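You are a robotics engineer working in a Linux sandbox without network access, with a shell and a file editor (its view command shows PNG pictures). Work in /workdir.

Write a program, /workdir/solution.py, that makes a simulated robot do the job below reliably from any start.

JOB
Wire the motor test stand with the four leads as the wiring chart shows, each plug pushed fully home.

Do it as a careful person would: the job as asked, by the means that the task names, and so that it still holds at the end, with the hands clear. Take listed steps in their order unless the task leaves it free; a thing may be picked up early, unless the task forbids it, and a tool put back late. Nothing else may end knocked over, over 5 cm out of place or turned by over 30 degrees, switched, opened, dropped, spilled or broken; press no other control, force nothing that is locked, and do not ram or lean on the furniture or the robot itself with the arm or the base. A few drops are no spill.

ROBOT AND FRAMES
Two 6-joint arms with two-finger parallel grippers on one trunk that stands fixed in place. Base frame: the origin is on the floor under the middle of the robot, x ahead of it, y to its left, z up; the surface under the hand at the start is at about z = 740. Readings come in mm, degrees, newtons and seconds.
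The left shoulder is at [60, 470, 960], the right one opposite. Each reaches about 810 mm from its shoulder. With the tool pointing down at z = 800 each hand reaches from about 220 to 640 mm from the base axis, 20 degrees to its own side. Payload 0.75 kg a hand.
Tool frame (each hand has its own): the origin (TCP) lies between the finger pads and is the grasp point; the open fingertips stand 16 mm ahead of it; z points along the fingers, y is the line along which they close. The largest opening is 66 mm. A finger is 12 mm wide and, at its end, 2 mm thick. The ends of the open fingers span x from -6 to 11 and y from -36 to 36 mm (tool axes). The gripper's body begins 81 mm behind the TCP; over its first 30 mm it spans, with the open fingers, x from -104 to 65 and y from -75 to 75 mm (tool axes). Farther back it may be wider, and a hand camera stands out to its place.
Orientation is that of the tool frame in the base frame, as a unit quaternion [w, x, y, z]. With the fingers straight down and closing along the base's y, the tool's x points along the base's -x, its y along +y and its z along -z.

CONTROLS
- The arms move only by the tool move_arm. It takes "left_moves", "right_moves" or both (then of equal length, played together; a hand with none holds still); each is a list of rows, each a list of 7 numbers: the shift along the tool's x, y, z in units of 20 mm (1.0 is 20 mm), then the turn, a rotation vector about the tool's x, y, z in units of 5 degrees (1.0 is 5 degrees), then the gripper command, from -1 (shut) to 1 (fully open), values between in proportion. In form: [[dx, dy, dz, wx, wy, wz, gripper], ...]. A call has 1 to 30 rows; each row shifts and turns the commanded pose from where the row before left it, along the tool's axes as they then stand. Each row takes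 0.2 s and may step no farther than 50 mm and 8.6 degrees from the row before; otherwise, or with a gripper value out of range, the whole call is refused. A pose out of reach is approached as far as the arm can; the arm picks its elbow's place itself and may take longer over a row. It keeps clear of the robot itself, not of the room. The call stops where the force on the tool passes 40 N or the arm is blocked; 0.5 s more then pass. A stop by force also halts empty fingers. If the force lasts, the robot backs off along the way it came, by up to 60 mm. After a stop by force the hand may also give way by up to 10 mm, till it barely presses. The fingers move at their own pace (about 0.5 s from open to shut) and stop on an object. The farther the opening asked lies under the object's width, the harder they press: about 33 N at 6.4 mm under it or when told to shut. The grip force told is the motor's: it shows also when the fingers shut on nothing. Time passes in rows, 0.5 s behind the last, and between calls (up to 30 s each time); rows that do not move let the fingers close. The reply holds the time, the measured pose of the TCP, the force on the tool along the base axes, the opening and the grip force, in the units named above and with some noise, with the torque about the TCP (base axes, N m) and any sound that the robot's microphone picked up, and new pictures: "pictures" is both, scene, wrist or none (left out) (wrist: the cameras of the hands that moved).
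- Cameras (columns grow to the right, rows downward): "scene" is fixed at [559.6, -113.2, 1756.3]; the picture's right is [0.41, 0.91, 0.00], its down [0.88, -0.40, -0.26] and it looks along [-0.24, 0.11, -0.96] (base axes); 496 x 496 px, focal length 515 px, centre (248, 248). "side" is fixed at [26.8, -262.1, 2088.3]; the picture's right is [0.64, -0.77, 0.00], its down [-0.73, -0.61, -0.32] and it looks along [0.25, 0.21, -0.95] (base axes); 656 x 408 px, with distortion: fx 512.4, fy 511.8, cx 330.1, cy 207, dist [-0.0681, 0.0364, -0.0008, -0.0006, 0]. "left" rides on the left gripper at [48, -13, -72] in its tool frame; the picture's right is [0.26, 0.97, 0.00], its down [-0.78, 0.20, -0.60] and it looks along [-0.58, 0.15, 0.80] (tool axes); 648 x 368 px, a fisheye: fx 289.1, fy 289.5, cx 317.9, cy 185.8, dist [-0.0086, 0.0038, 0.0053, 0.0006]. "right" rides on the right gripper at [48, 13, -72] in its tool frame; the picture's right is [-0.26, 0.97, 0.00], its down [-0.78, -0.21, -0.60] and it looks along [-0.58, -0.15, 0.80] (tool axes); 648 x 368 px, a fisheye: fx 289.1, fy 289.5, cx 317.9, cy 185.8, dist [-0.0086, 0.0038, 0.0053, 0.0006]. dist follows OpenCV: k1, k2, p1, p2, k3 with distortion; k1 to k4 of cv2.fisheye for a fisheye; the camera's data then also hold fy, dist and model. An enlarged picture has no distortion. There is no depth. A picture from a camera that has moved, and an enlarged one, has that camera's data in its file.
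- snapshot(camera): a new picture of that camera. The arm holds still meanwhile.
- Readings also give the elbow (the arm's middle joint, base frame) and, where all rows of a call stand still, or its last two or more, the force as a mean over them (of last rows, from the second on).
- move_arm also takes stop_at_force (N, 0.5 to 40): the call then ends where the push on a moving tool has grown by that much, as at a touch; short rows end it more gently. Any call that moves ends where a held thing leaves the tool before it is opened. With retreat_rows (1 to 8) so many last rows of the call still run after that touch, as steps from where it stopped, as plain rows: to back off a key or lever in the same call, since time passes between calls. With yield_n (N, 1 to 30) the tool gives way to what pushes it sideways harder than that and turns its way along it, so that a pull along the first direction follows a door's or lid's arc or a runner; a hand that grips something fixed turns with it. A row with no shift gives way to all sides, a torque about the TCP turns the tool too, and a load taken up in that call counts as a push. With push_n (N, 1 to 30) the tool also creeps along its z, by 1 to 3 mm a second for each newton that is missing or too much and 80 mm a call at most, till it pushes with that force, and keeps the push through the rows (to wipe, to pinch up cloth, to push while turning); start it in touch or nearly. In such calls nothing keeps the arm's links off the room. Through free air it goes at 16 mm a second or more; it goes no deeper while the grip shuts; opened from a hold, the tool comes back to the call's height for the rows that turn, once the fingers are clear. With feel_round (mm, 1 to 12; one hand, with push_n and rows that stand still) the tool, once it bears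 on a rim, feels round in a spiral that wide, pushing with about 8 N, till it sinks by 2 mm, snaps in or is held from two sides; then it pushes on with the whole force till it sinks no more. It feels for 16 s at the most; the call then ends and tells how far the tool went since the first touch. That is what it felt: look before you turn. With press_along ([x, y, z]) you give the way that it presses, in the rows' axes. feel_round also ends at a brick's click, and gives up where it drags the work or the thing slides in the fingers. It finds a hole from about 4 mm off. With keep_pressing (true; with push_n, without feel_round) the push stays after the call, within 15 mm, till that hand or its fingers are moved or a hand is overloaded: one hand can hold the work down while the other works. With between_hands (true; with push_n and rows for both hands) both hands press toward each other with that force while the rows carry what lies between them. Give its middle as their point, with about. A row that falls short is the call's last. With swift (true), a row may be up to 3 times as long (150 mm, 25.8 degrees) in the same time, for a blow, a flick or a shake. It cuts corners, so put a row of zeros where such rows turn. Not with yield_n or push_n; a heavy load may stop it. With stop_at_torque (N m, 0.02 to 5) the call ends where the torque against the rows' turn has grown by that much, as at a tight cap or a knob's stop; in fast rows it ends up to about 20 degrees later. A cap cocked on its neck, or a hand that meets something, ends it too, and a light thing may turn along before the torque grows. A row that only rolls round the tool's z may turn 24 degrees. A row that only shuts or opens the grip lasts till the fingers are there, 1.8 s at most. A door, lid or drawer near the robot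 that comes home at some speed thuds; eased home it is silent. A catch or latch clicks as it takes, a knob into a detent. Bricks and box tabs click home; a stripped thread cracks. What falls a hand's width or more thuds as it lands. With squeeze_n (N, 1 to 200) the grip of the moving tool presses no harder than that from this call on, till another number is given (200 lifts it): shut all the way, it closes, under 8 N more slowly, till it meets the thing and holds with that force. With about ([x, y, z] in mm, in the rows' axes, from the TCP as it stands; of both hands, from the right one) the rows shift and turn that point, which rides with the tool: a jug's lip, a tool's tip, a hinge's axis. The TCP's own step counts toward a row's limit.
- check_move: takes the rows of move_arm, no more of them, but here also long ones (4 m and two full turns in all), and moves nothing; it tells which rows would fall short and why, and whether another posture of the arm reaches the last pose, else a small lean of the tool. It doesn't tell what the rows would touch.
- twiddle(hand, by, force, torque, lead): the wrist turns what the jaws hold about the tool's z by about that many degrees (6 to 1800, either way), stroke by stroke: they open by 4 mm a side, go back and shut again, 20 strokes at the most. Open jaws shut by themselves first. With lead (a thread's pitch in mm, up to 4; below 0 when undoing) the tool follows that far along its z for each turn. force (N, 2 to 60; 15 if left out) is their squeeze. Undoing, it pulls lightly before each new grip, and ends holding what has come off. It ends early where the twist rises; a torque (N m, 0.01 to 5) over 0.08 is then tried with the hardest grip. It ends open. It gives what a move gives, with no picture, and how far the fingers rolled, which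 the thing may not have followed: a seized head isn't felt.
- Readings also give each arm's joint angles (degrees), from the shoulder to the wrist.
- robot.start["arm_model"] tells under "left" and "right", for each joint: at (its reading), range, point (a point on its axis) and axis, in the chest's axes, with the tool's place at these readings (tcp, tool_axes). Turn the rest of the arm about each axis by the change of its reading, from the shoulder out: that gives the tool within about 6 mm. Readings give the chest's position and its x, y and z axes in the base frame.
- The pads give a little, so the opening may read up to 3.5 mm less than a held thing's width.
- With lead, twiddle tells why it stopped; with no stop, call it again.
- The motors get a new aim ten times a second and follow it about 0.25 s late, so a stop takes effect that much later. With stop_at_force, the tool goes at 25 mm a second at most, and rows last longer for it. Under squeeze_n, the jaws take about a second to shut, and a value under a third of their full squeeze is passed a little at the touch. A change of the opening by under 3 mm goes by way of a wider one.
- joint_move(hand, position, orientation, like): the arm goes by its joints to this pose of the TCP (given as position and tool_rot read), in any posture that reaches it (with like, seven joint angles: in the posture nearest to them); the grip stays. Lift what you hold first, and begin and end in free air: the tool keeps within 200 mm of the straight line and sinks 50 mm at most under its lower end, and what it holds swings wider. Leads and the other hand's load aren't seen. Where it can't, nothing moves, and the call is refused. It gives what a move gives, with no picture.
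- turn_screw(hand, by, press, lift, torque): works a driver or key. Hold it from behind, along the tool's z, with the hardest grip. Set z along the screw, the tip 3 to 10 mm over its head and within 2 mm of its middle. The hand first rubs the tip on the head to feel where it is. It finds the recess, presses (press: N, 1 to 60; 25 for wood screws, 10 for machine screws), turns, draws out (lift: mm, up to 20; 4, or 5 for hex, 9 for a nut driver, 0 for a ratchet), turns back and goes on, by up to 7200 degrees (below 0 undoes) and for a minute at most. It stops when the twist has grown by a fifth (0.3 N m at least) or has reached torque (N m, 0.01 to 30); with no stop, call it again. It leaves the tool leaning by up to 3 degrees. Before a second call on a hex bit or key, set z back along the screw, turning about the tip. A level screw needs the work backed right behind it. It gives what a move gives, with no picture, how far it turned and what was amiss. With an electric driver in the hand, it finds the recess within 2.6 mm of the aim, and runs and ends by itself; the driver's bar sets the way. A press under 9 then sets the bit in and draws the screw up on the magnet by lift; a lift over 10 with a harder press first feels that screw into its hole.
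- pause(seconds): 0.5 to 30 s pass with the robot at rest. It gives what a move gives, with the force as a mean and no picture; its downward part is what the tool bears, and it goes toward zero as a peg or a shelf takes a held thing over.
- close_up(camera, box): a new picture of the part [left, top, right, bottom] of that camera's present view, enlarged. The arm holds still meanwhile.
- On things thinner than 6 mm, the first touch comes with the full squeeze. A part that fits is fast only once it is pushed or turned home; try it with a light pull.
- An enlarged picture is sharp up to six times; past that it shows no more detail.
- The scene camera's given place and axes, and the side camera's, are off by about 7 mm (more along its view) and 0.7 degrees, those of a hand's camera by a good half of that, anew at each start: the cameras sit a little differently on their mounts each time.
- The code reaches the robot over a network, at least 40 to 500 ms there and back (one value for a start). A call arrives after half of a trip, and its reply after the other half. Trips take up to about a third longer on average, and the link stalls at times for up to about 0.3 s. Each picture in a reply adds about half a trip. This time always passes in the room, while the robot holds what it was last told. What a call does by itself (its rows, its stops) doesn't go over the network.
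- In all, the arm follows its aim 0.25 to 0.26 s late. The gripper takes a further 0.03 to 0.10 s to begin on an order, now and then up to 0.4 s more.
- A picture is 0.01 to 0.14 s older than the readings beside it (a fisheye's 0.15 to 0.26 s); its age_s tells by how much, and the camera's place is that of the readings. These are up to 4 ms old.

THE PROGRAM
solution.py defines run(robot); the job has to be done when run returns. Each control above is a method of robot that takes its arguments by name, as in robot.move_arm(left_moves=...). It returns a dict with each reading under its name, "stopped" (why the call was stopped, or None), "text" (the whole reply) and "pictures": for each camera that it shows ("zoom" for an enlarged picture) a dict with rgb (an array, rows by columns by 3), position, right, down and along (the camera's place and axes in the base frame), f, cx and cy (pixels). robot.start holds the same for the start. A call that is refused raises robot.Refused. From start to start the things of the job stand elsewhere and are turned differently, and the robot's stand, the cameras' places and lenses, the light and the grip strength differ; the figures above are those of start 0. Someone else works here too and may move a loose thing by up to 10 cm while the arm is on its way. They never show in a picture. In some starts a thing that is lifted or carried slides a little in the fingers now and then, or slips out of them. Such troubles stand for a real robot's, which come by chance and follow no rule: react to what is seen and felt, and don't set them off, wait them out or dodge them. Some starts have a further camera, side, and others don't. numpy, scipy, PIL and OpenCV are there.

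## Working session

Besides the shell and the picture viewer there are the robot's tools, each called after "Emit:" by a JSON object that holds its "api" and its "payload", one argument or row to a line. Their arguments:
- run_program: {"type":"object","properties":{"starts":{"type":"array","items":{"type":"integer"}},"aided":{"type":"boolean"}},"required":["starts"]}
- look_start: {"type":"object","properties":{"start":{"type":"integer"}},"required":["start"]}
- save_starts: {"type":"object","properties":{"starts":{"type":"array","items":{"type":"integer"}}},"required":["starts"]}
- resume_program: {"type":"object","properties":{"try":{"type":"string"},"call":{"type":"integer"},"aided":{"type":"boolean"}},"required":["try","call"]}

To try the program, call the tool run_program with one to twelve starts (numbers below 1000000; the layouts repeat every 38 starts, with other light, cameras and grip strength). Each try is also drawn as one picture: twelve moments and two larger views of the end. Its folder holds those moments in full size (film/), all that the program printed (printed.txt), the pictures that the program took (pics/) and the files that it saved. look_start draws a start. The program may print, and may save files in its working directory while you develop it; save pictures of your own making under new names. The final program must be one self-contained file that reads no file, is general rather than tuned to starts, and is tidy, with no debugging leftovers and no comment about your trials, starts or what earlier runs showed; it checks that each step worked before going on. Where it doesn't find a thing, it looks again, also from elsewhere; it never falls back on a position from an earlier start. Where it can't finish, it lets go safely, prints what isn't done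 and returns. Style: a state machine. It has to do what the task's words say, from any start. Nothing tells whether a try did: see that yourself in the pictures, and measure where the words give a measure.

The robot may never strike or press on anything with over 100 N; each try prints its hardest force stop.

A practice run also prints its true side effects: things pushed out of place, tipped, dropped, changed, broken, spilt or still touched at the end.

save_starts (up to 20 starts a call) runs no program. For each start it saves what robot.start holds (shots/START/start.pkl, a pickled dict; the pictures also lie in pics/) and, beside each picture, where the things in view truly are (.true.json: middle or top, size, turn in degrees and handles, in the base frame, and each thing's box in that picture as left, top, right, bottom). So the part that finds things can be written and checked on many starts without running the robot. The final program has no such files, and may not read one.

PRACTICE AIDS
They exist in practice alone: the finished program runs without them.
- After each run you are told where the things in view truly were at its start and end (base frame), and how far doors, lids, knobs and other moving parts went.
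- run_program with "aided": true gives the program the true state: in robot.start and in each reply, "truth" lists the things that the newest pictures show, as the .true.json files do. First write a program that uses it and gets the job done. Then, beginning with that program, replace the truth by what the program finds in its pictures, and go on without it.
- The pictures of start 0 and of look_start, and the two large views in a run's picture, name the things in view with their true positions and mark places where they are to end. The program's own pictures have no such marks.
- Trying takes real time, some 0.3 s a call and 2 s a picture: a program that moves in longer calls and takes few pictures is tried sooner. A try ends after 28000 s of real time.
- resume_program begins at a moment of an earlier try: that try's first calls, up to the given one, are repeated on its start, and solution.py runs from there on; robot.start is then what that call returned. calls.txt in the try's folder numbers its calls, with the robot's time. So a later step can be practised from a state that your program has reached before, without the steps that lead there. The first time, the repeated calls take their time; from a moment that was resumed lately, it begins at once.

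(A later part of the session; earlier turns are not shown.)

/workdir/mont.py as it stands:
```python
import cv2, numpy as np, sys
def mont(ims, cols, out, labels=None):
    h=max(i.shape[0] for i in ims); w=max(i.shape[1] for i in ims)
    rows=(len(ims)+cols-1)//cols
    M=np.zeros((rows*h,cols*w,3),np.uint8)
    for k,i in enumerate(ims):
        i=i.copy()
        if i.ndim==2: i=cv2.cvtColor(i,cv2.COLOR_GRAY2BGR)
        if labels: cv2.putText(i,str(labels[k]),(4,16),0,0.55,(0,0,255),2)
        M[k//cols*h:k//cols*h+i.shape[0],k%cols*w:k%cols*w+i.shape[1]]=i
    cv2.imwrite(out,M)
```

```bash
    """A way to take a plug: to plug it in (direct), or else only to lay it down in a better place."""
    plug: Plug
    socket: Socket
    hand: Hand
    direct: bool
    station: float
    opening: float
    depth: float
    roll: float
    tilt: float
    yaw: float
    hindrance: float
    cost: float

    def tool(self, frame, up=0.0):
        """The hand's pose at a plug in this pose, drawn back by up."""
        return frame @ pose(self.station * X, self.roll * X) @ tool_pose((up - self.depth) * Z, self.yaw, self.tilt) @ pose(-FINGERTIP * Z)

    def held(self):
        """The plug's pose in the hand, once the fingers have rolled it square."""
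        return inv(self.tool(pose(turn=-self.roll * self.direct * X)))


def pose_cost(stand, hand, tool, opening, margin):
    """What it costs that a pose is near an obstacle or the end of the arm's reach, and its joint angles."""
    spare = hand.chain.spare_reach(tool)
    gap = stand.clearance(tool, opening) if spare > 8 else 0
    joints = hand.chain.posture(tool) if gap > 2 else None
    if joints is None:
        return np.inf, None
    return 0.6 * max(0, margin - gap) + 0.1 * max(0, 30 - spare), joints


def grip_cost(stand, grip, frame):
    """What it costs to take a plug in this pose with this grip and, if it is direct, to plug it in."""
    cost, joints = pose_cost(stand, grip.hand, grip.tool(frame), grip.opening, 12)
    if joints is None or grip.hand.chain.posture(grip.tool(frame, 45)) is None:
        return np.inf
    if not grip.direct:
        return cost
    more, later = pose_cost(stand, grip.hand, grip.socket.frame @ inv(grip.held()), grip.plug.size[0], 8)
    return np.inf if later is None or abs(later[5] - joints[5]) > 150 else cost + more


def fingertip_depth(size, station, opening, roll, tilt, height):
    """How far past a plug's axis the fingertips get when the lowest is this high, and how much they then grip."""
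    sine, cosine = np.sin(np.radians(abs(roll))), np.cos(np.radians(roll))
    depth = (size[1] / 2 - height - (opening / 2 + 1.6) * sine) / cosine - 5 * np.sin(np.radians(abs(tilt)))
    return depth, depth - (0 if station == BOOT_STATION else size[0] / 2 * sine - (size[1] / 2 - 2.5) * cosine)


def grips_for(plug, socket, hands, around):
    """All grips worth thinking of, with what they cost before reach and clearance are looked at."""
    kinds = [(False, (-17, -26, -8, BOOT_STATION), (0, 20, -20, 35), (0, 180), (0, 10, 18, 26, 34))]
    if not plug.on_side and socket.setbacks % 3 < 2:
        kinds.append((True, (-17, -22, -13, -26), (20, 15, 10, 27, 34), [0], (0, 7, 14, 21)))
    for direct, stations, tilts, yaws, rolls in kinds:
        for station, slack, raised in itertools.product(stations, (14, 8), (False, True)):
            opening = slack + (9 if station == BOOT_STATION else plug.size[0])
            hindrance = around.hindrance(station, opening, raised) + around.covered * (12 if direct else 3)
            base = (0 if direct else 7) + hindrance + 0.6 * raised + 0.5 * (slack < 10) + 0.1 * abs(station + 17)
            for tilt, yaw, roll in itertools.product(tilts, yaws, {side * roll for roll in rolls for side in (-1, 1)}):
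                depth, bite = fingertip_depth(plug.size, station, opening, roll, tilt, 6.5 if raised else 2 if direct else 0.5)
                cost = base + 0.06 * abs(tilt - 20 * direct) + (0.15 if direct else 0.05) * abs(roll) + yaw / 180 + 0.4 * max(0, 6 - bite)
                if bite > 1.2:
                    for hand in hands:
                        yield Grip(plug, socket, hand, direct, station, opening, min(depth, 8), roll, tilt, yaw, hindrance, cost)


def best_grip(stand, hands, plug, socket):
    """The cheapest grip that works, or None."""
    best, lowest = None, np.inf
    for grip in sorted(grips_for(plug, socket, hands, Surroundings(plug, stand.screens())), key=lambda each: each.cost):
        if grip.cost >= lowest:
            break
        grip.cost += grip_cost(stand, grip, plug.frame)
        if grip.cost < lowest:
            best, lowest = grip, grip.cost
    return best


def resting_place(stand, hands, grip, held, leads):
    """Where the hand can lay down the plug that it holds, so that it can then be taken and plugged in."""
    hand, now, socket = grip.hand, grip.hand.tool @ held, grip.socket
    other = next(each for each in stand.pair(socket.colour) if each is not socket)
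    footprint = corners(np.arange(-50, 11, 6), np.arange(-24, 25, 6), [0])
    level, places = TABLE + grip.plug.size[1] / 2, []
    for x, y, turn in itertools.product(np.arange(290, stand.front - 90, 25), now[1, 3] + np.arange(-200, 201, 25), range(-90, 91, 30)):
        frame = pose([x, y, level], (heading(now) + turn) * Z)
        boots = [norm(place(each, -46 * X) - place(other.frame, -46 * X)) for each in (frame, now)]
        if abs(y) < 470 and not (other.home and boots[0] > boots[1] + 5):
            crowding = (leads.query(place(frame, footprint)[:, :2], distance_upper_bound=5)[0] < 5).mean()
            places.append((20 * crowding + 0.012 * norm(frame[:2, 3] - now[:2, 3]) + 0.01 * abs(turn) + 0.01 * abs(heading(frame)), frame))
    reachable = []
    for _, frame in sorted(places, key=lambda each: each[0]):
        cost, joints = pose_cost(stand, hand, frame @ inv(held), grip.opening + 10, 20)
        if cost > 1 or abs(joints[5] - hand.joints[5]) > 150:
            continue
        later = (Grip(grip.plug, socket, each, True, -17, 36, 4, 0, tilt, 0, 0, 0) for each in hands for tilt in (20, 30))
        if any(grip_cost(stand, each, frame) < 2.5 for each in later):
            return frame
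        reachable.append(frame)
    return min(reachable, key=lambda frame: norm(frame[:2, 3] - socket.frame[:2, 3]) + abs(heading(frame)), default=None)
P
sed -i 's/from scipy.spatial import ConvexHull/from scipy.spatial import ConvexHull, KDTree/' parts/p1_geometry.py
cat > parts/p7_job.py <<'P'
# ---------------------------------------------------------------------------- the job

HOME_DEPTH = 0.2
"""A plug is home when its shoulder has got this far, in its socket's axes."""


def standing(x, y, yaw):
    return pose([x, y, SOCKET_LEVEL], yaw * Z)


def calibrate(hands, devices, views):
    """Finds the joints' offsets and the devices' poses that agree best with all views of the devices."""
    def misfit(values):
        offsets, places = dict(zip(hands, values[:12].reshape(2, 6))), dict(zip(devices, values[12:].reshape(-1, 3)))
        errors = [inv(standing(*places[name])) @ hand.chain.forward(joints + offsets[hand])[0] @ seen for name, hand, joints, seen in views]
        return np.r_[np.ravel([np.r_[error[:3, 3] / 2, turn_of(error) / 0.6] for error in errors]), values[:12] / np.tile([0.7] * 3 + [3] * 3, 2)]

    start = np.r_[np.zeros(12), np.ravel([(*frame[:2, 3], heading(frame)) for frame in devices.values()])]
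    values = least_squares(misfit, start, loss="soft_l1", f_scale=2).x
    log("calibrated", values, "rms", np.sqrt((misfit(values) ** 2).mean()), len(views))  # dev
    for hand, offsets in zip(hands, values[:12].reshape(2, 6)):
        hand.offsets = offsets
        hand.read(hand.reply)
    return {name: standing(*each) for name, each in zip(devices, values[12:].reshape(-1, 3))}


class Job:
    """The state machine. Each state is a method that returns the next one; finish returns None."""

    def __init__(self, robot):
        self.hands = [Hand(robot, side) for side in ("left", "right")]
        self.hand = self.stand = self.grip = self.held = self.device = self.leads = None
        self.plugs, self.plans = [], {}
        self.searches = self.surveys = self.checks = self.misses = 0
        self.fresh = False

    def run(self):
        state = self.prepare
        for _ in range(600):
            log("STATE", state.__name__)  # dev
            state = state()
            if state is None:
                return
        self.finish()

    # ------------------------------------------------------------------------ helpers

    def park(self, hand):
        hand.set_opening(FULL_OPENING)
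        hand.swing(view_pose([275, 370 * hand.sign, TABLE], 400, 0, -13))

    def use(self, hand):
        """Makes this the working hand, and takes the other out of the way."""
        if self.hand not in (None, hand):
            self.park(self.hand)
        self.hand = hand

    def view(self, hand, centre, distance, yaw, tilt, radius):
        self.use(hand)
        hand.set_opening(FULL_OPENING)
        hand.swing(view_pose(centre, distance, yaw, tilt))
        return hand.look(centre, radius)

    def rise(self):
        """Takes the open hand straight up, to where it can swing freely."""
        hand = self.hand
        hand.move(hand.chain.drawn_in(moved(hand.tool, max(0, TABLE + 150 - hand.tool[2, 3]) * Z)))

    def holding(self):
        return self.hand.opening > (2.0 if self.grip.station == BOOT_STATION else self.grip.plug.size[0] - 6)

    def socket_for(self, plug):
        """The free socket on this plug's side of its lead, or None."""
        free = [socket for socket in self.stand.pair(plug.colour) if not socket.home]
        twins = [each for each in self.plugs if each.colour == plug.colour and each is not plug]
        on_left = plug.middle[1] > twins[0].middle[1] if twins else heading(plug.frame) > 0
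        return free[-1 if on_left else 0] if free else None

    def postponement(self, grip):
        """Free plugs go first, and leads that won't come to lie over other plugs; a begun lead is finished."""
        right, left = self.stand.pair(grip.plug.colour)
        buried = sum(right.frame[1, 3] - 40 < plug.middle[1] < left.frame[1, 3] + 40 and plug.middle[0] > self.stand.front - 140
                     for plug in self.plugs if plug.colour != grip.plug.colour)
        order = -2 if right.home or left.home else buried + norm(left.frame[:3, 3] - right.frame[:3, 3]) / 300
        return order + max(0, grip.hindrance - 1.5) + 2 * grip.socket.setbacks + 0.3 * (not grip.direct) - 1.0 * grip.plug.close

    def see_socket(self, radius=0):
        """Measures the held plug and the device. Gives the plug's tip in the socket's axes, or None."""
        socket, hand, shape = self.grip.socket, self.hand, PLUGS[self.grip.plug.colour]
        picture = hand.look(place(hand.tool @ self.held, (5 + radius) * X), 50 + radius)
        plug = fit_held(picture, socket.colour, self.held)
        device = fit_device(picture, socket.device, self.device, radius, shape.screens(plug.frame, 1.5))
        if device.share() < 0.6:
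            device = fit_device(picture, socket.device, self.device, 20, shape.screens(plug.frame, 1.5))
        show(picture, [plug, device], "both")  # dev
        if plug.share() < 0.4 or device.share() < 0.5:
            return None
        self.held, self.device = inv(picture.tool) @ plug.frame, device.frame
        log("REL", self.tip(), turn_of(inv(self.device) @ plug.frame), "held", self.held[:3, 3], turn_of(inv(self.grip.held()) @ self.held))  # dev
        return self.tip()

    def tip(self):
        """The held plug's tip in the socket's axes."""
        return place(inv(self.device @ self.grip.socket.on_device) @ self.hand.tool @ self.held, PLUGS[self.grip.plug.colour].tip_length * X)

    def tool_for(self, tip):
        """The hand's pose that has the plug in line with the socket, with its tip here."""
        return self.device @ self.grip.socket.on_device @ pose(tip - PLUGS[self.grip.plug.colour].tip_length * X) @ inv(self.held)

    def inspect(self, socket):
        """Looks at a socket and notes whether its plug is home; one that is only partly in is to be taken again."""
        colour, centre = socket.colour, place(socket.frame, -5 * X)
        for distance, yaw in ((190, 0), (230, 20), (230, -20)):
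            hand = max(self.hands, key=lambda each: each.chain.spare_reach(view_pose(centre, distance, yaw, 10)) + 60 * (each is self.hand))
            picture = self.view(hand, centre, distance, yaw, 10, 60)
            device = fit_device(picture, socket.device, self.stand.devices[socket.device], 15, PLUGS[colour].screens(socket.frame, 3)[:1])
            starts = [device.frame @ socket.on_device @ pose(depth * X) for depth in (1, -3, -7)]
            plug = max((Plug(colour, fit_plug(picture, colour, start, (8, 0.5, 0.2, 1, 1, 1)), picture, True) for start in starts), key=Plug.quality)
            depth = (inv(device.frame) @ plug.fit.frame)[0, 3]
            show(picture, [plug.fit, device], f"inspect {colour} {depth:.2f} {plug.likeness:.2f}")  # dev
            there = device.share() > 0.6 and plug.likeness > 0.4 and plug.fit.share() > 0.4
            socket.home = there and depth > HOME_DEPTH - 0.7
            if socket.home:
                return
        socket.setbacks += 1
        self.fresh = False
        if there:
            self.plugs.append(plug)

    # ------------------------------------------------------------------------ states

    def prepare(self):
        """Both hands go aside, take the table's colour and find their cameras' true places."""
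        for hand in self.hands:
            self.park(hand)
        for hand in self.hands:
            hand.white = np.median(hand.look([320, 330 * hand.sign, TABLE], 80).rgb.reshape(-1, 3), axis=0)
            for yaw in (30, -30, 0):
                if hand.find_fingers():
                    break
                self.view(hand, [320, 330 * hand.sign, TABLE], 300, yaw, -13, 80)
        return self.find_devices

    def find_devices(self):
        """Searches the far side of the table, then views each device from several sides."""
        self.searches += 1
        found, views = {}, []

        def search(hand, picture, name, expected, radius):
            fit = fit_device(picture, name, expected, radius)
            if fit.share() > 0.65 and has_paint(picture, name, fit.frame):
                show(picture, fit, name)  # dev
                views.append((name, hand, hand.joints, inv(picture.tool) @ fit.frame))
                if name not in found or fit.gain() > found[name].gain():
                    found[name] = fit

        def best(name):
            return standing(*found[name].frame[:2, 3], heading(found[name].frame))

        row = 505 + (0, 60, -60)[self.searches - 1]
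        for hand, y in itertools.product(self.hands, (370, 120)):
            picture = self.view(hand, [row - 25, y * hand.sign, TABLE + 20], 390, 0, 12, 165)
            for name, aside in itertools.product(DEVICES, (-80, 0, 80)):
                search(hand, picture, name, standing(row, y * hand.sign + aside, 0), 55)
        views.clear()
        for hand, name, (yaw, tilt, distance) in itertools.product(self.hands[::-1], list(found), ((0, 20, 280), (35, 32, 330), (-35, 32, 330))):
            centre = place(best(name), (15, 0, 20))
            if centre[1] * hand.sign > -200 and hand.chain.posture(view_pose(centre, distance, yaw, tilt)) is not None:
                search(hand, self.view(hand, centre, distance, yaw, tilt, DEVICES[name].width / 2 + 45), name, best(name), 65)
        views = [(name, hand, joints, seen) for name, hand, joints, seen in views
                 if norm((hand.chain.forward(joints)[0] @ seen - best(name))[:2, 3]) < 45]
        if len({name for name, *_ in views}) < len(DEVICES):
            return self.find_devices if self.searches < 3 else self.finish
        self.stand = Stand(calibrate(self.hands, {name: best(name) for name in found}, views))
        return self.survey

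    def survey(self):
        """Looks over the whole table for the loose plugs; after a fruitless look, from other places."""
        aside, yaw = ((0, 0), (50, 25), (-50, -25))[self.surveys % 3]
        far, screens, seen, leads = self.stand.front - 55, self.stand.screens(), [], []
        for hand in sorted(self.hands, key=lambda each: each is not self.hand):
            for x, y, tilt in ((far, 120, 8), (275, 120, -13), (far, 370, 8), (275, 370, -13)):
                picture = self.view(hand, [x, y * hand.sign + aside, TABLE], 400, yaw, tilt, 160)
                grid = corners(np.arange(x - 130, min(x + 130, self.stand.front), 3), y * hand.sign + aside + np.arange(-150, 150, 3), [TABLE + 4])
                grid = grid[picture.shows(grid) & ~picture.hidden(grid, screens)]
                leads += [(colour, grid[picture.values(picture.masks[colour], grid) > 0.6, :2]) for colour in PLUGS]
                here = [plug_at(picture, colour, point) for colour in PLUGS if not all(socket.home for socket in self.stand.pair(colour))
                        for point in thick_spots(picture, colour, screens) if 160 < point[0] < self.stand.front + 60 and abs(point[1]) < 600]
                show(picture, [plug.fit for plug in here], "survey")  # dev
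                seen += [plug for plug in here if plug.likeness > (0.45 if self.surveys else 0.6)]
        self.plugs, self.leads, self.fresh = [], leads, True
        for plug in sorted(seen, key=Plug.quality, reverse=True):
            alike = [each for each in self.plugs if each.colour == plug.colour]
            room = sum(not socket.home for socket in self.stand.pair(plug.colour))
            if len(alike) < room and all(norm((each.middle - plug.middle)[:2]) > 30 for each in alike):
                self.plugs.append(plug)
        self.surveys += 1
        log("PLUGS", *[f"\n     {p.colour} {p.middle} {heading(p.frame):.0f} {p.likeness:.2f}" for p in self.plugs])  # dev
        return self.choose

    def choose(self):
        """Picks the plug to take next, and how."""
        if all(socket.home for socket in self.stand.sockets):
            return self.check
        wanted = [(plug, self.socket_for(plug)) for plug in self.plugs]
        wanted = [(plug, socket, socket.setbacks) for plug, socket in wanted if socket and socket.setbacks < 9]
        self.plans = {key: self.plans[key] if key in self.plans else best_grip(self.stand, self.hands, *key[:2]) for key in wanted}
        grip = min(filter(None, self.plans.values()), key=self.postponement, default=None)
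        log_plans(self, grip)  # dev
        if grip is None:
            return self.survey if self.surveys < 5 else self.check
        if not grip.direct and not self.fresh and not grip.plug.close:
            return self.survey
        self.grip = grip
        return self.grasp if grip.plug.close else self.approach

    def approach(self):
        """Looks at the chosen plug from close above it."""
        plug, hand = self.grip.plug, self.grip.hand
        yaw = hand.chain.bearing(plug.middle)
        tilt = next((tilt for tilt in (-10, 0, 10, 20) if hand.chain.spare_reach(view_pose(plug.middle, 270, yaw, tilt)) > 10), 30)
        seen = plug_near(self.view(hand, plug.middle, 270, yaw, tilt, 80), plug, 75, self.stand.screens())
        self.plugs.remove(plug)
        if seen is None:
            return self.survey if self.surveys < 5 else self.choose
        self.plugs.append(seen)
        return self.choose

    def grasp(self):
        """Brings the fingers round the plug, looking on the way, and shuts them."""
        grip, hand, plug = self.grip, self.grip.hand, self.grip.plug
        self.use(hand)
        self.fresh, self.misses = False, 0
        for each in self.plugs:
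            each.close = False
        hand.set_opening(next((wide for wide in (52, 42) if self.stand.clearance(grip.tool(plug.frame, 45), wide) > 8), grip.opening))
        if not (hand.swing(grip.tool(plug.frame, 125)) and hand.move(grip.tool(plug.frame, 45))):
            return self.let_go
        seen = plug_near(hand.look(plug.middle, 45), plug, 20, self.stand.screens())
        if seen is None or norm(seen.middle - plug.middle) > 15 or seen.frame[:3, 0] @ plug.frame[:3, 0] < 0.95:
            return self.let_go
        frame = seen.frame
        if not (hand.open_to(grip.opening) and hand.move(grip.tool(frame, 14)) and hand.move(grip.tool(frame))):
            return self.let_go
        if grip.station != BOOT_STATION:
            closer = plug_near(hand.look(seen.middle, 40), seen, 0, [])
            frame = closer.frame if closer and norm(closer.middle - seen.middle) < 6 else frame
        if norm(hand.tool[:3, 3] - grip.tool(frame)[:3, 3]) > 1.3:
            hand.move(grip.tool(frame))
        log("GRASP error", (inv(frame) @ hand.tool)[:3, 3] - grip.tool(np.eye(4))[:3, 3])  # dev
        hand.open_to(0)
        if not self.holding() or hand.opening > (13 if grip.station == BOOT_STATION else plug.size[0] + (1.5 if grip.direct else 6)):
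            return self.let_go
        self.held = inv(hand.tool) @ frame
        if not grip.direct:
            return self.lay_down
        self.held = grip.held() @ pose((inv(grip.tool(frame)) @ hand.tool)[:3, 3] * (1, 0, 1))
        self.device = self.stand.devices[grip.socket.device]
        return self.push if norm(self.tip()[1:]) < 7 and self.tip()[0] > -3 else self.carry

    def carry(self):
        """Lifts the plug, and takes it to its socket along the front of the devices."""
        hand, grip = self.hand, self.grip
        lifted = moved(hand.tool, (grip.tool(grip.plug.frame, 62) - grip.tool(grip.plug.frame))[:3, 3] - 10 * grip.plug.frame[:3, 0])
        if not hand.move(hand.chain.drawn_in(lifted)) or not self.holding():
            return self.let_go
        picture = hand.look(place(hand.tool @ self.held, MIDDLE), 40)
        fit = fit_held(picture, grip.plug.colour, self.held)
        show(picture, fit, "held")  # dev
        if fit.share() < 0.4:
            return self.lay_down
        self.held = inv(picture.tool) @ fit.frame
        log("HELD", turn_of(inv(grip.held()) @ self.held), (inv(grip.held()) @ self.held)[:3, 3])  # dev
        if not self.fits_socket():
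            return self.lay_down
        clear = moved(hand.tool, min(0, self.stand.front - 65 - hand.tool[0, 3]) * X)
        if not hand.move(clear, hand.chain.drawn_in(self.tool_for(np.array([-42, 0, 34])))) or not self.holding():
            return self.lay_down
        return self.align

    def fits_socket(self):
        """Whether the hand can push the plug home, as it now holds it."""
        tool = self.tool_for((PLUGS[self.grip.plug.colour].tip_length + 1) * X)
        return self.hand.chain.posture(tool) is not None and self.stand.clearance(tool, self.hand.opening) > 1 and tool[2, 2] < -0.66

    def align(self):
        """Lines the plug up before its socket. The last stretch goes along the axis, so that all joints lead that way."""
        if self.see_socket(15) is None or not self.fits_socket():
            return self.lay_down
        if not all(self.hand.move(self.tool_for(-gap * X)) and self.holding() for gap in (24, 8)):
            return self.lay_down
        return self.push

    def push(self):
        """Creeps into the socket and on, till the plug has snapped in and goes no farther."""
        hand, length = self.hand, PLUGS[self.grip.plug.colour].tip_length
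        aim = np.array([(0, 0), (0, 0), (1, 0), (-1, 0), (0, 1), (0, -1)][self.misses])
        tip, stalls, snapped = self.see_socket(), 0, False
        for _ in range(50):
            if tip is None or (tip[0] > -2.5 and norm(tip[1:] - aim) > 3.5):
                break
            inside, before = tip[0] > 2.5, tip[0]
            step = 2 if tip[0] < -4.5 else 1.2 if tip[0] < -2 else 1.4 if inside else 0.7
            target = self.tool_for(np.r_[tip[0] + step, tip[1:] if inside else aim])
            stopped = not hand.creep(target, place(self.held, length * X))
            snapped |= "snap" in hand.reply["text"]
            if not self.holding():
                return self.let_go
            tip = self.see_socket() if self.tip()[0] > -4 else self.tip()
            if tip is not None:
                stalls = stalls + 1 if tip[0] - before < 0.3 else 0
                pressing = -hand.force @ self.device[:3, 0]
                if tip[0] > length + HOME_DEPTH and stalls >= (1 if snapped else 3):
                    return self.release
                if stopped or pressing > 33 or stalls >= (14 if inside else 6):
                    break
        if self.tip()[0] > length - 3:
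            return self.release
        self.misses += 1
        hand.relax()
        hand.move(moved(hand.tool, -(self.tip()[0] + 26) * self.device[:3, 0]))
        return self.align if self.misses < 6 and self.holding() else self.lay_down

    def release(self):
        """Lets go of a plug in its socket, and makes sure that it is home."""
        hand, grip = self.hand, self.grip
        hand.relax()
        hand.open_to(grip.plug.size[0] + 14)
        hand.move(moved(hand.tool, 30 * Z - 8 * X))
        self.rise()
        self.plugs.remove(grip.plug)
        self.inspect(grip.socket)
        self.surveys = 0
        return self.choose

    def lay_down(self):
        """Puts the held plug where it is easier to take; one that lay on its side is rolled over."""
        hand, grip = self.hand, self.grip
        if not self.holding():
            return self.let_go
        leads = KDTree(np.concatenate([points for colour, points in self.leads if colour != grip.plug.colour] + [np.zeros((1, 2))]))
        frame = resting_place(self.stand, self.hands, grip, self.held, leads)
        if frame is None:
            return self.let_go
        log("LAY at", frame[:3, 3], heading(frame))  # dev
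        tool = frame @ inv(self.held)
        tool = moved(tool, max(0, TABLE + 1 - place(tool, hand_points(hand.opening))[:, 2].min()) * Z)
        start = moved(hand.tool, -15 * (hand.tool @ self.held)[:3, 0] + 22 * Z)
        hand.move(start, moved(tool, max(25, start[2, 3] - tool[2, 3]) * Z), moved(tool, 1 * Z))
        hand.open_to(grip.opening)
        self.rise()
        grip.socket.setbacks += 1
        grip.plug.fit.frame = frame
        self.grip = grip
        return self.approach

    def let_go(self):
        """After a grip that failed or a plug that slipped out: opens, rises and looks again."""
        self.hand.open_to(max(self.grip.opening, self.hand.opening))
        self.rise()
        self.grip.socket.setbacks += 1
        self.surveys = 0
        return self.approach if self.grip.plug in self.plugs else self.survey

    def check(self):
        """Looks at all sockets once more, as later work may have pulled a plug out."""
        self.checks += 1
        done = [socket for socket in self.stand.sockets if socket.home]
        for socket in sorted(done, key=lambda each: -each.frame[1, 3] * self.hand.sign):
            self.inspect(socket)
        self.surveys = 0
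        return self.finish if all(socket.home for socket in done) or self.checks > 3 else self.choose

    def finish(self):
        if self.hand:
            self.park(self.hand)
        if self.stand is None:
            print("Not done: the devices were not all found, so no lead is plugged in.")
            return None
        for socket in self.stand.sockets:
            if not socket.home:
                print(f"Not done: the {socket.colour} plug is not home in the {socket.device}.")
        if all(socket.home for socket in self.stand.sockets):
            print("All eight plugs are home.")
        return None


def run(robot):
    Job(robot).run()
P
cat > parts/dev.py <<'P'
import pickle, time, os
np.set_printoptions(precision=2, suppress=True, linewidth=170)
LOG, MOVES, SHOWN = [], [], [0]
import builtins
_out=open('log.txt','w',buffering=1)
def log(*a): builtins.print(*a,file=_out)
def keep(hand, data, picture):
    picture.index = len(LOG)
    LOG.append(dict(jpg=cv2.imencode('.jpg', data['rgb'],[cv2.IMWRITE_JPEG_QUALITY,97,cv2.IMWRITE_JPEG_SAMPLING_FACTOR,cv2.IMWRITE_JPEG_SAMPLING_FACTOR_444])[1], f=data['f'], cx=data['cx'], cy=data['cy'], tool=picture.tool, mount=hand.mount, w=hand.opening, white=hand.white, side=hand.side, q=hand.joints, t=hand.reply['clock'], fits=[]))
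def note(hand):
    r = hand.reply
    err = hand.tool[:3, 3] - hand.wanted[:3, 3] if hasattr(hand, 'wanted') else 0
    MOVES.append(dict(side=hand.side, q=hand.joints, lead=hand.lead.copy(), F=hand.force, M=np.array(r[hand.side + '_torque']), t=r['clock']))
    extra = [l[:170] for l in r['text'].split('\n') if not l.startswith(('left_', 'right_', 'clock', 'chest')) and 'joints allow' not in l]
    log(f"   {r['clock']:.1f} {hand.side[0]} at", hand.tool[:3, 3].round(1), 'err', np.round(err,1), 'F', hand.force, 'w', hand.opening, 'g', r[hand.side + '_grip_force'], 'STOP '+r['stopped'] if r['stopped'] else '', extra or '')
def show(picture, fits, tag):
    fits = fits if isinstance(fits, list) else [fits]
    im = (255 * (picture.rgb[..., ::-1] / 255) ** .8).astype(np.uint8).copy()
    for fit in fits:
        if fit is None: continue
        LOG[picture.index]['fits'].append((tag, fit.frame, fit.share()))
        for p, c in zip(fit.marks.pixels, fit.confirmed):
            cv2.circle(im, (int(p[0] * 16), int(p[1] * 16)), 20, (0, 255, 0) if c > .5 else (0, 0, 255), -1, cv2.LINE_AA, 4)
        if tag not in ('survey',): log(f'  [{picture.index}] {tag}: share {fit.share():.2f} n {len(fit.confirmed)} cost {fit.cost:.1f}', fit.frame[:3, 3].round(1), 'hd %.1f' % heading(fit.frame), turn_of(pose(turn=-heading(fit.frame) * Z) @ fit.frame)[:2].round(1))
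    os.makedirs('o', exist_ok=True); cv2.imwrite(f'o/{picture.index:03d}_{tag.replace(" ", "_")}.jpg', im)
def log_plans(job, best):
    for (plug,socket,_),g in job.plans.items():
        log('  PLAN' if g is not None and g is best else '  plan', plug.colour, plug.middle.round(), '->', socket.device[:5], socket.setbacks, 'none' if g is None else f'{g.hand.side} {"direct" if g.direct else "SHIFT"} st {g.station} op {g.opening} dep {g.depth:.1f} roll {g.roll} tilt {g.tilt} yaw {g.yaw} hind {g.hindrance:.1f} cost {g.cost:.1f} post {job.postponement(g):.1f} {"close" if plug.close else ""}')
def save():
    pickle.dump((LOG, MOVES), open('log.pkl', 'wb'))
P
cat > t6.py <<'P'
from dv import *
exec(open('parts/dev.py').read().replace("open('log.txt','w',buffering=1)","sys.stdout"))
show=lambda *a:None
class R: pass
for k,dx,ys in ((1,479,(47,-262,272)),(15,470,(105,-205,330)),(17,529,(145,-165,374)),(3,480,(100,-210,325))):
    r=R(); r.start=pickle.load(open(f'shots/{k}/start.pkl','rb')); J=Job(r); J.stand=Stand({n:standing(dx,y,0) for n,y in zip(DEVICES,ys)})
    L,_=load(f'016_start{k}'); seen=[]; tp=true_plugs(k)
    for i in (2,3,6,7,10,11,14,15):
        pic=picture_of(L[i])
        seen+=[plug_at(pic,c,p) for c in PLUGS for p in thick_spots(pic,c,[]) if 150<p[0]<560]
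    for c,T in tp:
        p=max([s for s in seen if s.colour==c and norm(s.fit.frame[:2,3]-T[:2,3])<60],key=Plug.quality)
        C=T@inv(p.frame); pic=p.picture; import copy; pic=copy.copy(pic); pic.tool,pic.camera=C@pic.tool,C@pic.camera; pic.eye=pic.camera[:3,3]; p.fit.frame=C@p.fit.frame
        J.plugs.append(Plug(c,p.fit,pic))
    t=time.time(); print(k,J.choose().__name__,time.time()-t)
P
python t6.py
```

```text
Traceback (most recent call last):
  File "/workdir/t6.py", line 15, in <module>
    t=time.time(); print(k,J.choose().__name__,time.time()-t)
                           ~~~~~~~~^^
  File "/workdir/parts/p7_job.py", line 209, in choose
    log_plans(self, grip)  # dev
    ^^^^^^^^^
NameError: name 'log_plans' is not defined
```

```bash
cd /workdir; ls; wc -l parts/*.py; cat mk.sh; cat dv.py; cat t6.py; cat parts/dev.py
```

```text
base.py
caldev.py
calfin.py
calplug.py
cover.py
dv.py
e1.py
e2.py
e3.py
e4.py
geo.py
kin.py
mk.sh
mont.py
ov.py
parts
parts_old1
pics
runs
shots
solution.py
start0
t.py
t1.py
t2.py
t3.py
t4.py
t5.py
t6.py
v
   30 parts/dev.py
  117 parts/p1_geometry.py
  111 parts/p2_models.py
  218 parts/p3_fit.py
  120 parts/p4_find.py
  222 parts/p5_arm.py
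  176 parts/p6_plan.py
  389 parts/p7_job.py
 1383 total
#!/bin/bash
# mk.sh exp.py : development build
cd /workdir; python - "$@" <<'P'
import sys,glob
parts=[open(f).read() for f in sorted(glob.glob('parts/p[0-9]*.py'))]
s='\n\n'.join(parts)+'\n\n'+open('parts/dev.py').read()
for f in sys.argv[1:]: s+='\n\n'+open(f).read()
s+='\n_run=run\ndef run(robot):\n    try: _run(robot)\n    finally: save()\n'
open('solution.py','w').write(s)
P
import pickle,sys,glob,time
for f in sorted(glob.glob('/workdir/parts/p[0-9]*.py')): exec(compile(open(f).read(),f,'exec'))
from mont import mont
from scipy.optimize import least_squares
np.set_printoptions(precision=2,suppress=True,linewidth=160)
def campose(c):
    T=np.eye(4); T[:3,:3]=Rotation.from_matrix(np.array([c['right'],c['down'],c['along']]).T).as_matrix(); T[:3,3]=c['position']; return T
def toolpose(c):
    T=np.eye(4); T[:3,:3]=c['R']; T[:3,3]=c['p']; return T
def draw(pic,marks,conf=None,size=648,im=None):
    if im is None: im=(255*(pic.rgb[...,::-1]/255)**.8).astype(np.uint8).copy()
    for i,p in enumerate(marks.pixels):
        cv2.circle(im,(int(p[0]*16),int(p[1]*16)),int(18*(648/size)**.7),(0,255,0) if conf is None or conf[i]>.5 else (0,0,255),-1,cv2.LINE_AA,4)
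    return cv2.resize(im,(size,size),interpolation=cv2.INTER_AREA)
def load(run):
    d=sorted(glob.glob(f'/workdir/runs/{run}'))[-1]; return pickle.load(open(d+'/log.pkl','rb'))
def picture_of(e):
    return Picture(dict(rgb=cv2.imdecode(e['jpg'],1),f=e['f'],cx=e['cx'],cy=e['cy']),e['tool'],e['mount'],e['w'],e['white'])
def true_plugs(k):
    import json
    T=[t for f in glob.glob(f'/workdir/shots/{k}/pics/*.true.json') for t in json.load(open(f))['things']]
    return list({(t['name'],tuple(t['centre'])):(t['name'].split()[0],pose(t['centre'],(t['yaw']+90)*Z)@pose(11.5*X)) for t in T if 'plug' in t['name']}.values())
from dv import *
exec(open('parts/dev.py').read().replace("open('log.txt','w',buffering=1)","sys.stdout"))
show=lambda *a:None
class R: pass
for k,dx,ys in ((1,479,(47,-262,272)),(15,470,(105,-205,330)),(17,529,(145,-165,374)),(3,480,(100,-210,325))):
    r=R(); r.start=pickle.load(open(f'shots/{k}/start.pkl','rb')); J=Job(r); J.stand=Stand({n:standing(dx,y,0) for n,y in zip(DEVICES,ys)})
    L,_=load(f'016_start{k}'); seen=[]; tp=true_plugs(k)
    for i in (2,3,6,7,10,11,14,15):
        pic=picture_of(L[i])
        seen+=[plug_at(pic,c,p) for c in PLUGS for p in thick_spots(pic,c,[]) if 150<p[0]<560]
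    for c,T in tp:
        p=max([s for s in seen if s.colour==c and norm(s.fit.frame[:2,3]-T[:2,3])<60],key=Plug.quality)
        C=T@inv(p.frame); pic=p.picture; import copy; pic=copy.copy(pic); pic.tool,pic.camera=C@pic.tool,C@pic.camera; pic.eye=pic.camera[:3,3]; p.fit.frame=C@p.fit.frame
        J.plugs.append(Plug(c,p.fit,pic))
    t=time.time(); print(k,J.choose().__name__,time.time()-t)
import pickle, time, os
np.set_printoptions(precision=2, suppress=True, linewidth=170)
LOG, MOVES, SHOWN = [], [], [0]
import builtins
_out=open('log.txt','w',buffering=1)
def log(*a): builtins.print(*a,file=_out)
def keep(hand, data, picture):
    picture.index = len(LOG)
    LOG.append(dict(jpg=cv2.imencode('.jpg', data['rgb'],[cv2.IMWRITE_JPEG_QUALITY,97,cv2.IMWRITE_JPEG_SAMPLING_FACTOR,cv2.IMWRITE_JPEG_SAMPLING_FACTOR_444])[1], f=data['f'], cx=data['cx'], cy=data['cy'], tool=picture.tool, mount=hand.mount, w=hand.opening, white=hand.white, side=hand.side, q=hand.joints, t=hand.reply['clock'], fits=[]))
def note(hand):
    r = hand.reply
    err = hand.tool[:3, 3] - hand.wanted[:3, 3] if hasattr(hand, 'wanted') else 0
    MOVES.append(dict(side=hand.side, q=hand.joints, lead=hand.lead.copy(), F=hand.force, M=np.array(r[hand.side + '_torque']), t=r['clock']))
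    extra = [l[:170] for l in r['text'].split('\n') if not l.startswith(('left_', 'right_', 'clock', 'chest')) and 'joints allow' not in l]
    log(f"   {r['clock']:.1f} {hand.side[0]} at", hand.tool[:3, 3].round(1), 'err', np.round(err,1), 'F', hand.force, 'w', hand.opening, 'g', r[hand.side + '_grip_force'], 'STOP '+r['stopped'] if r['stopped'] else '', extra or '')
def show(picture, fits, tag):
    fits = fits if isinstance(fits, list) else [fits]
    im = (255 * (picture.rgb[..., ::-1] / 255) ** .8).astype(np.uint8).copy()
    for fit in fits:
        if fit is None: continue
        LOG[picture.index]['fits'].append((tag, fit.frame, fit.share()))
        for p, c in zip(fit.marks.pixels, fit.confirmed):
            cv2.circle(im, (int(p[0] * 16), int(p[1] * 16)), 20, (0, 255, 0) if c > .5 else (0, 0, 255), -1, cv2.LINE_AA, 4)
        if tag not in ('survey',): log(f'  [{picture.index}] {tag}: share {fit.share():.2f} n {len(fit.confirmed)} cost {fit.cost:.1f}', fit.frame[:3, 3].round(1), 'hd %.1f' % heading(fit.frame), turn_of(pose(turn=-heading(fit.frame) * Z) @ fit.frame)[:2].round(1))
    os.makedirs('o', exist_ok=True); cv2.imwrite(f'o/{picture.index:03d}_{tag.replace(" ", "_")}.jpg', im)
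def log_plans(job, best):
    for (plug,socket,_),g in job.plans.items():
        log('  PLAN' if g is not None and g is best else '  plan', plug.colour, plug.middle.round(), '->', socket.device[:5], socket.setbacks, 'none' if g is None else f'{g.hand.side} {"direct" if g.direct else "SHIFT"} st {g.station} op {g.opening} dep {g.depth:.1f} roll {g.roll} tilt {g.tilt} yaw {g.yaw} hind {g.hindrance:.1f} cost {g.cost:.1f} post {job.postponement(g):.1f} {"close" if plug.close else ""}')
def save():
    pickle.dump((LOG, MOVES), open('log.pkl', 'wb'))
```

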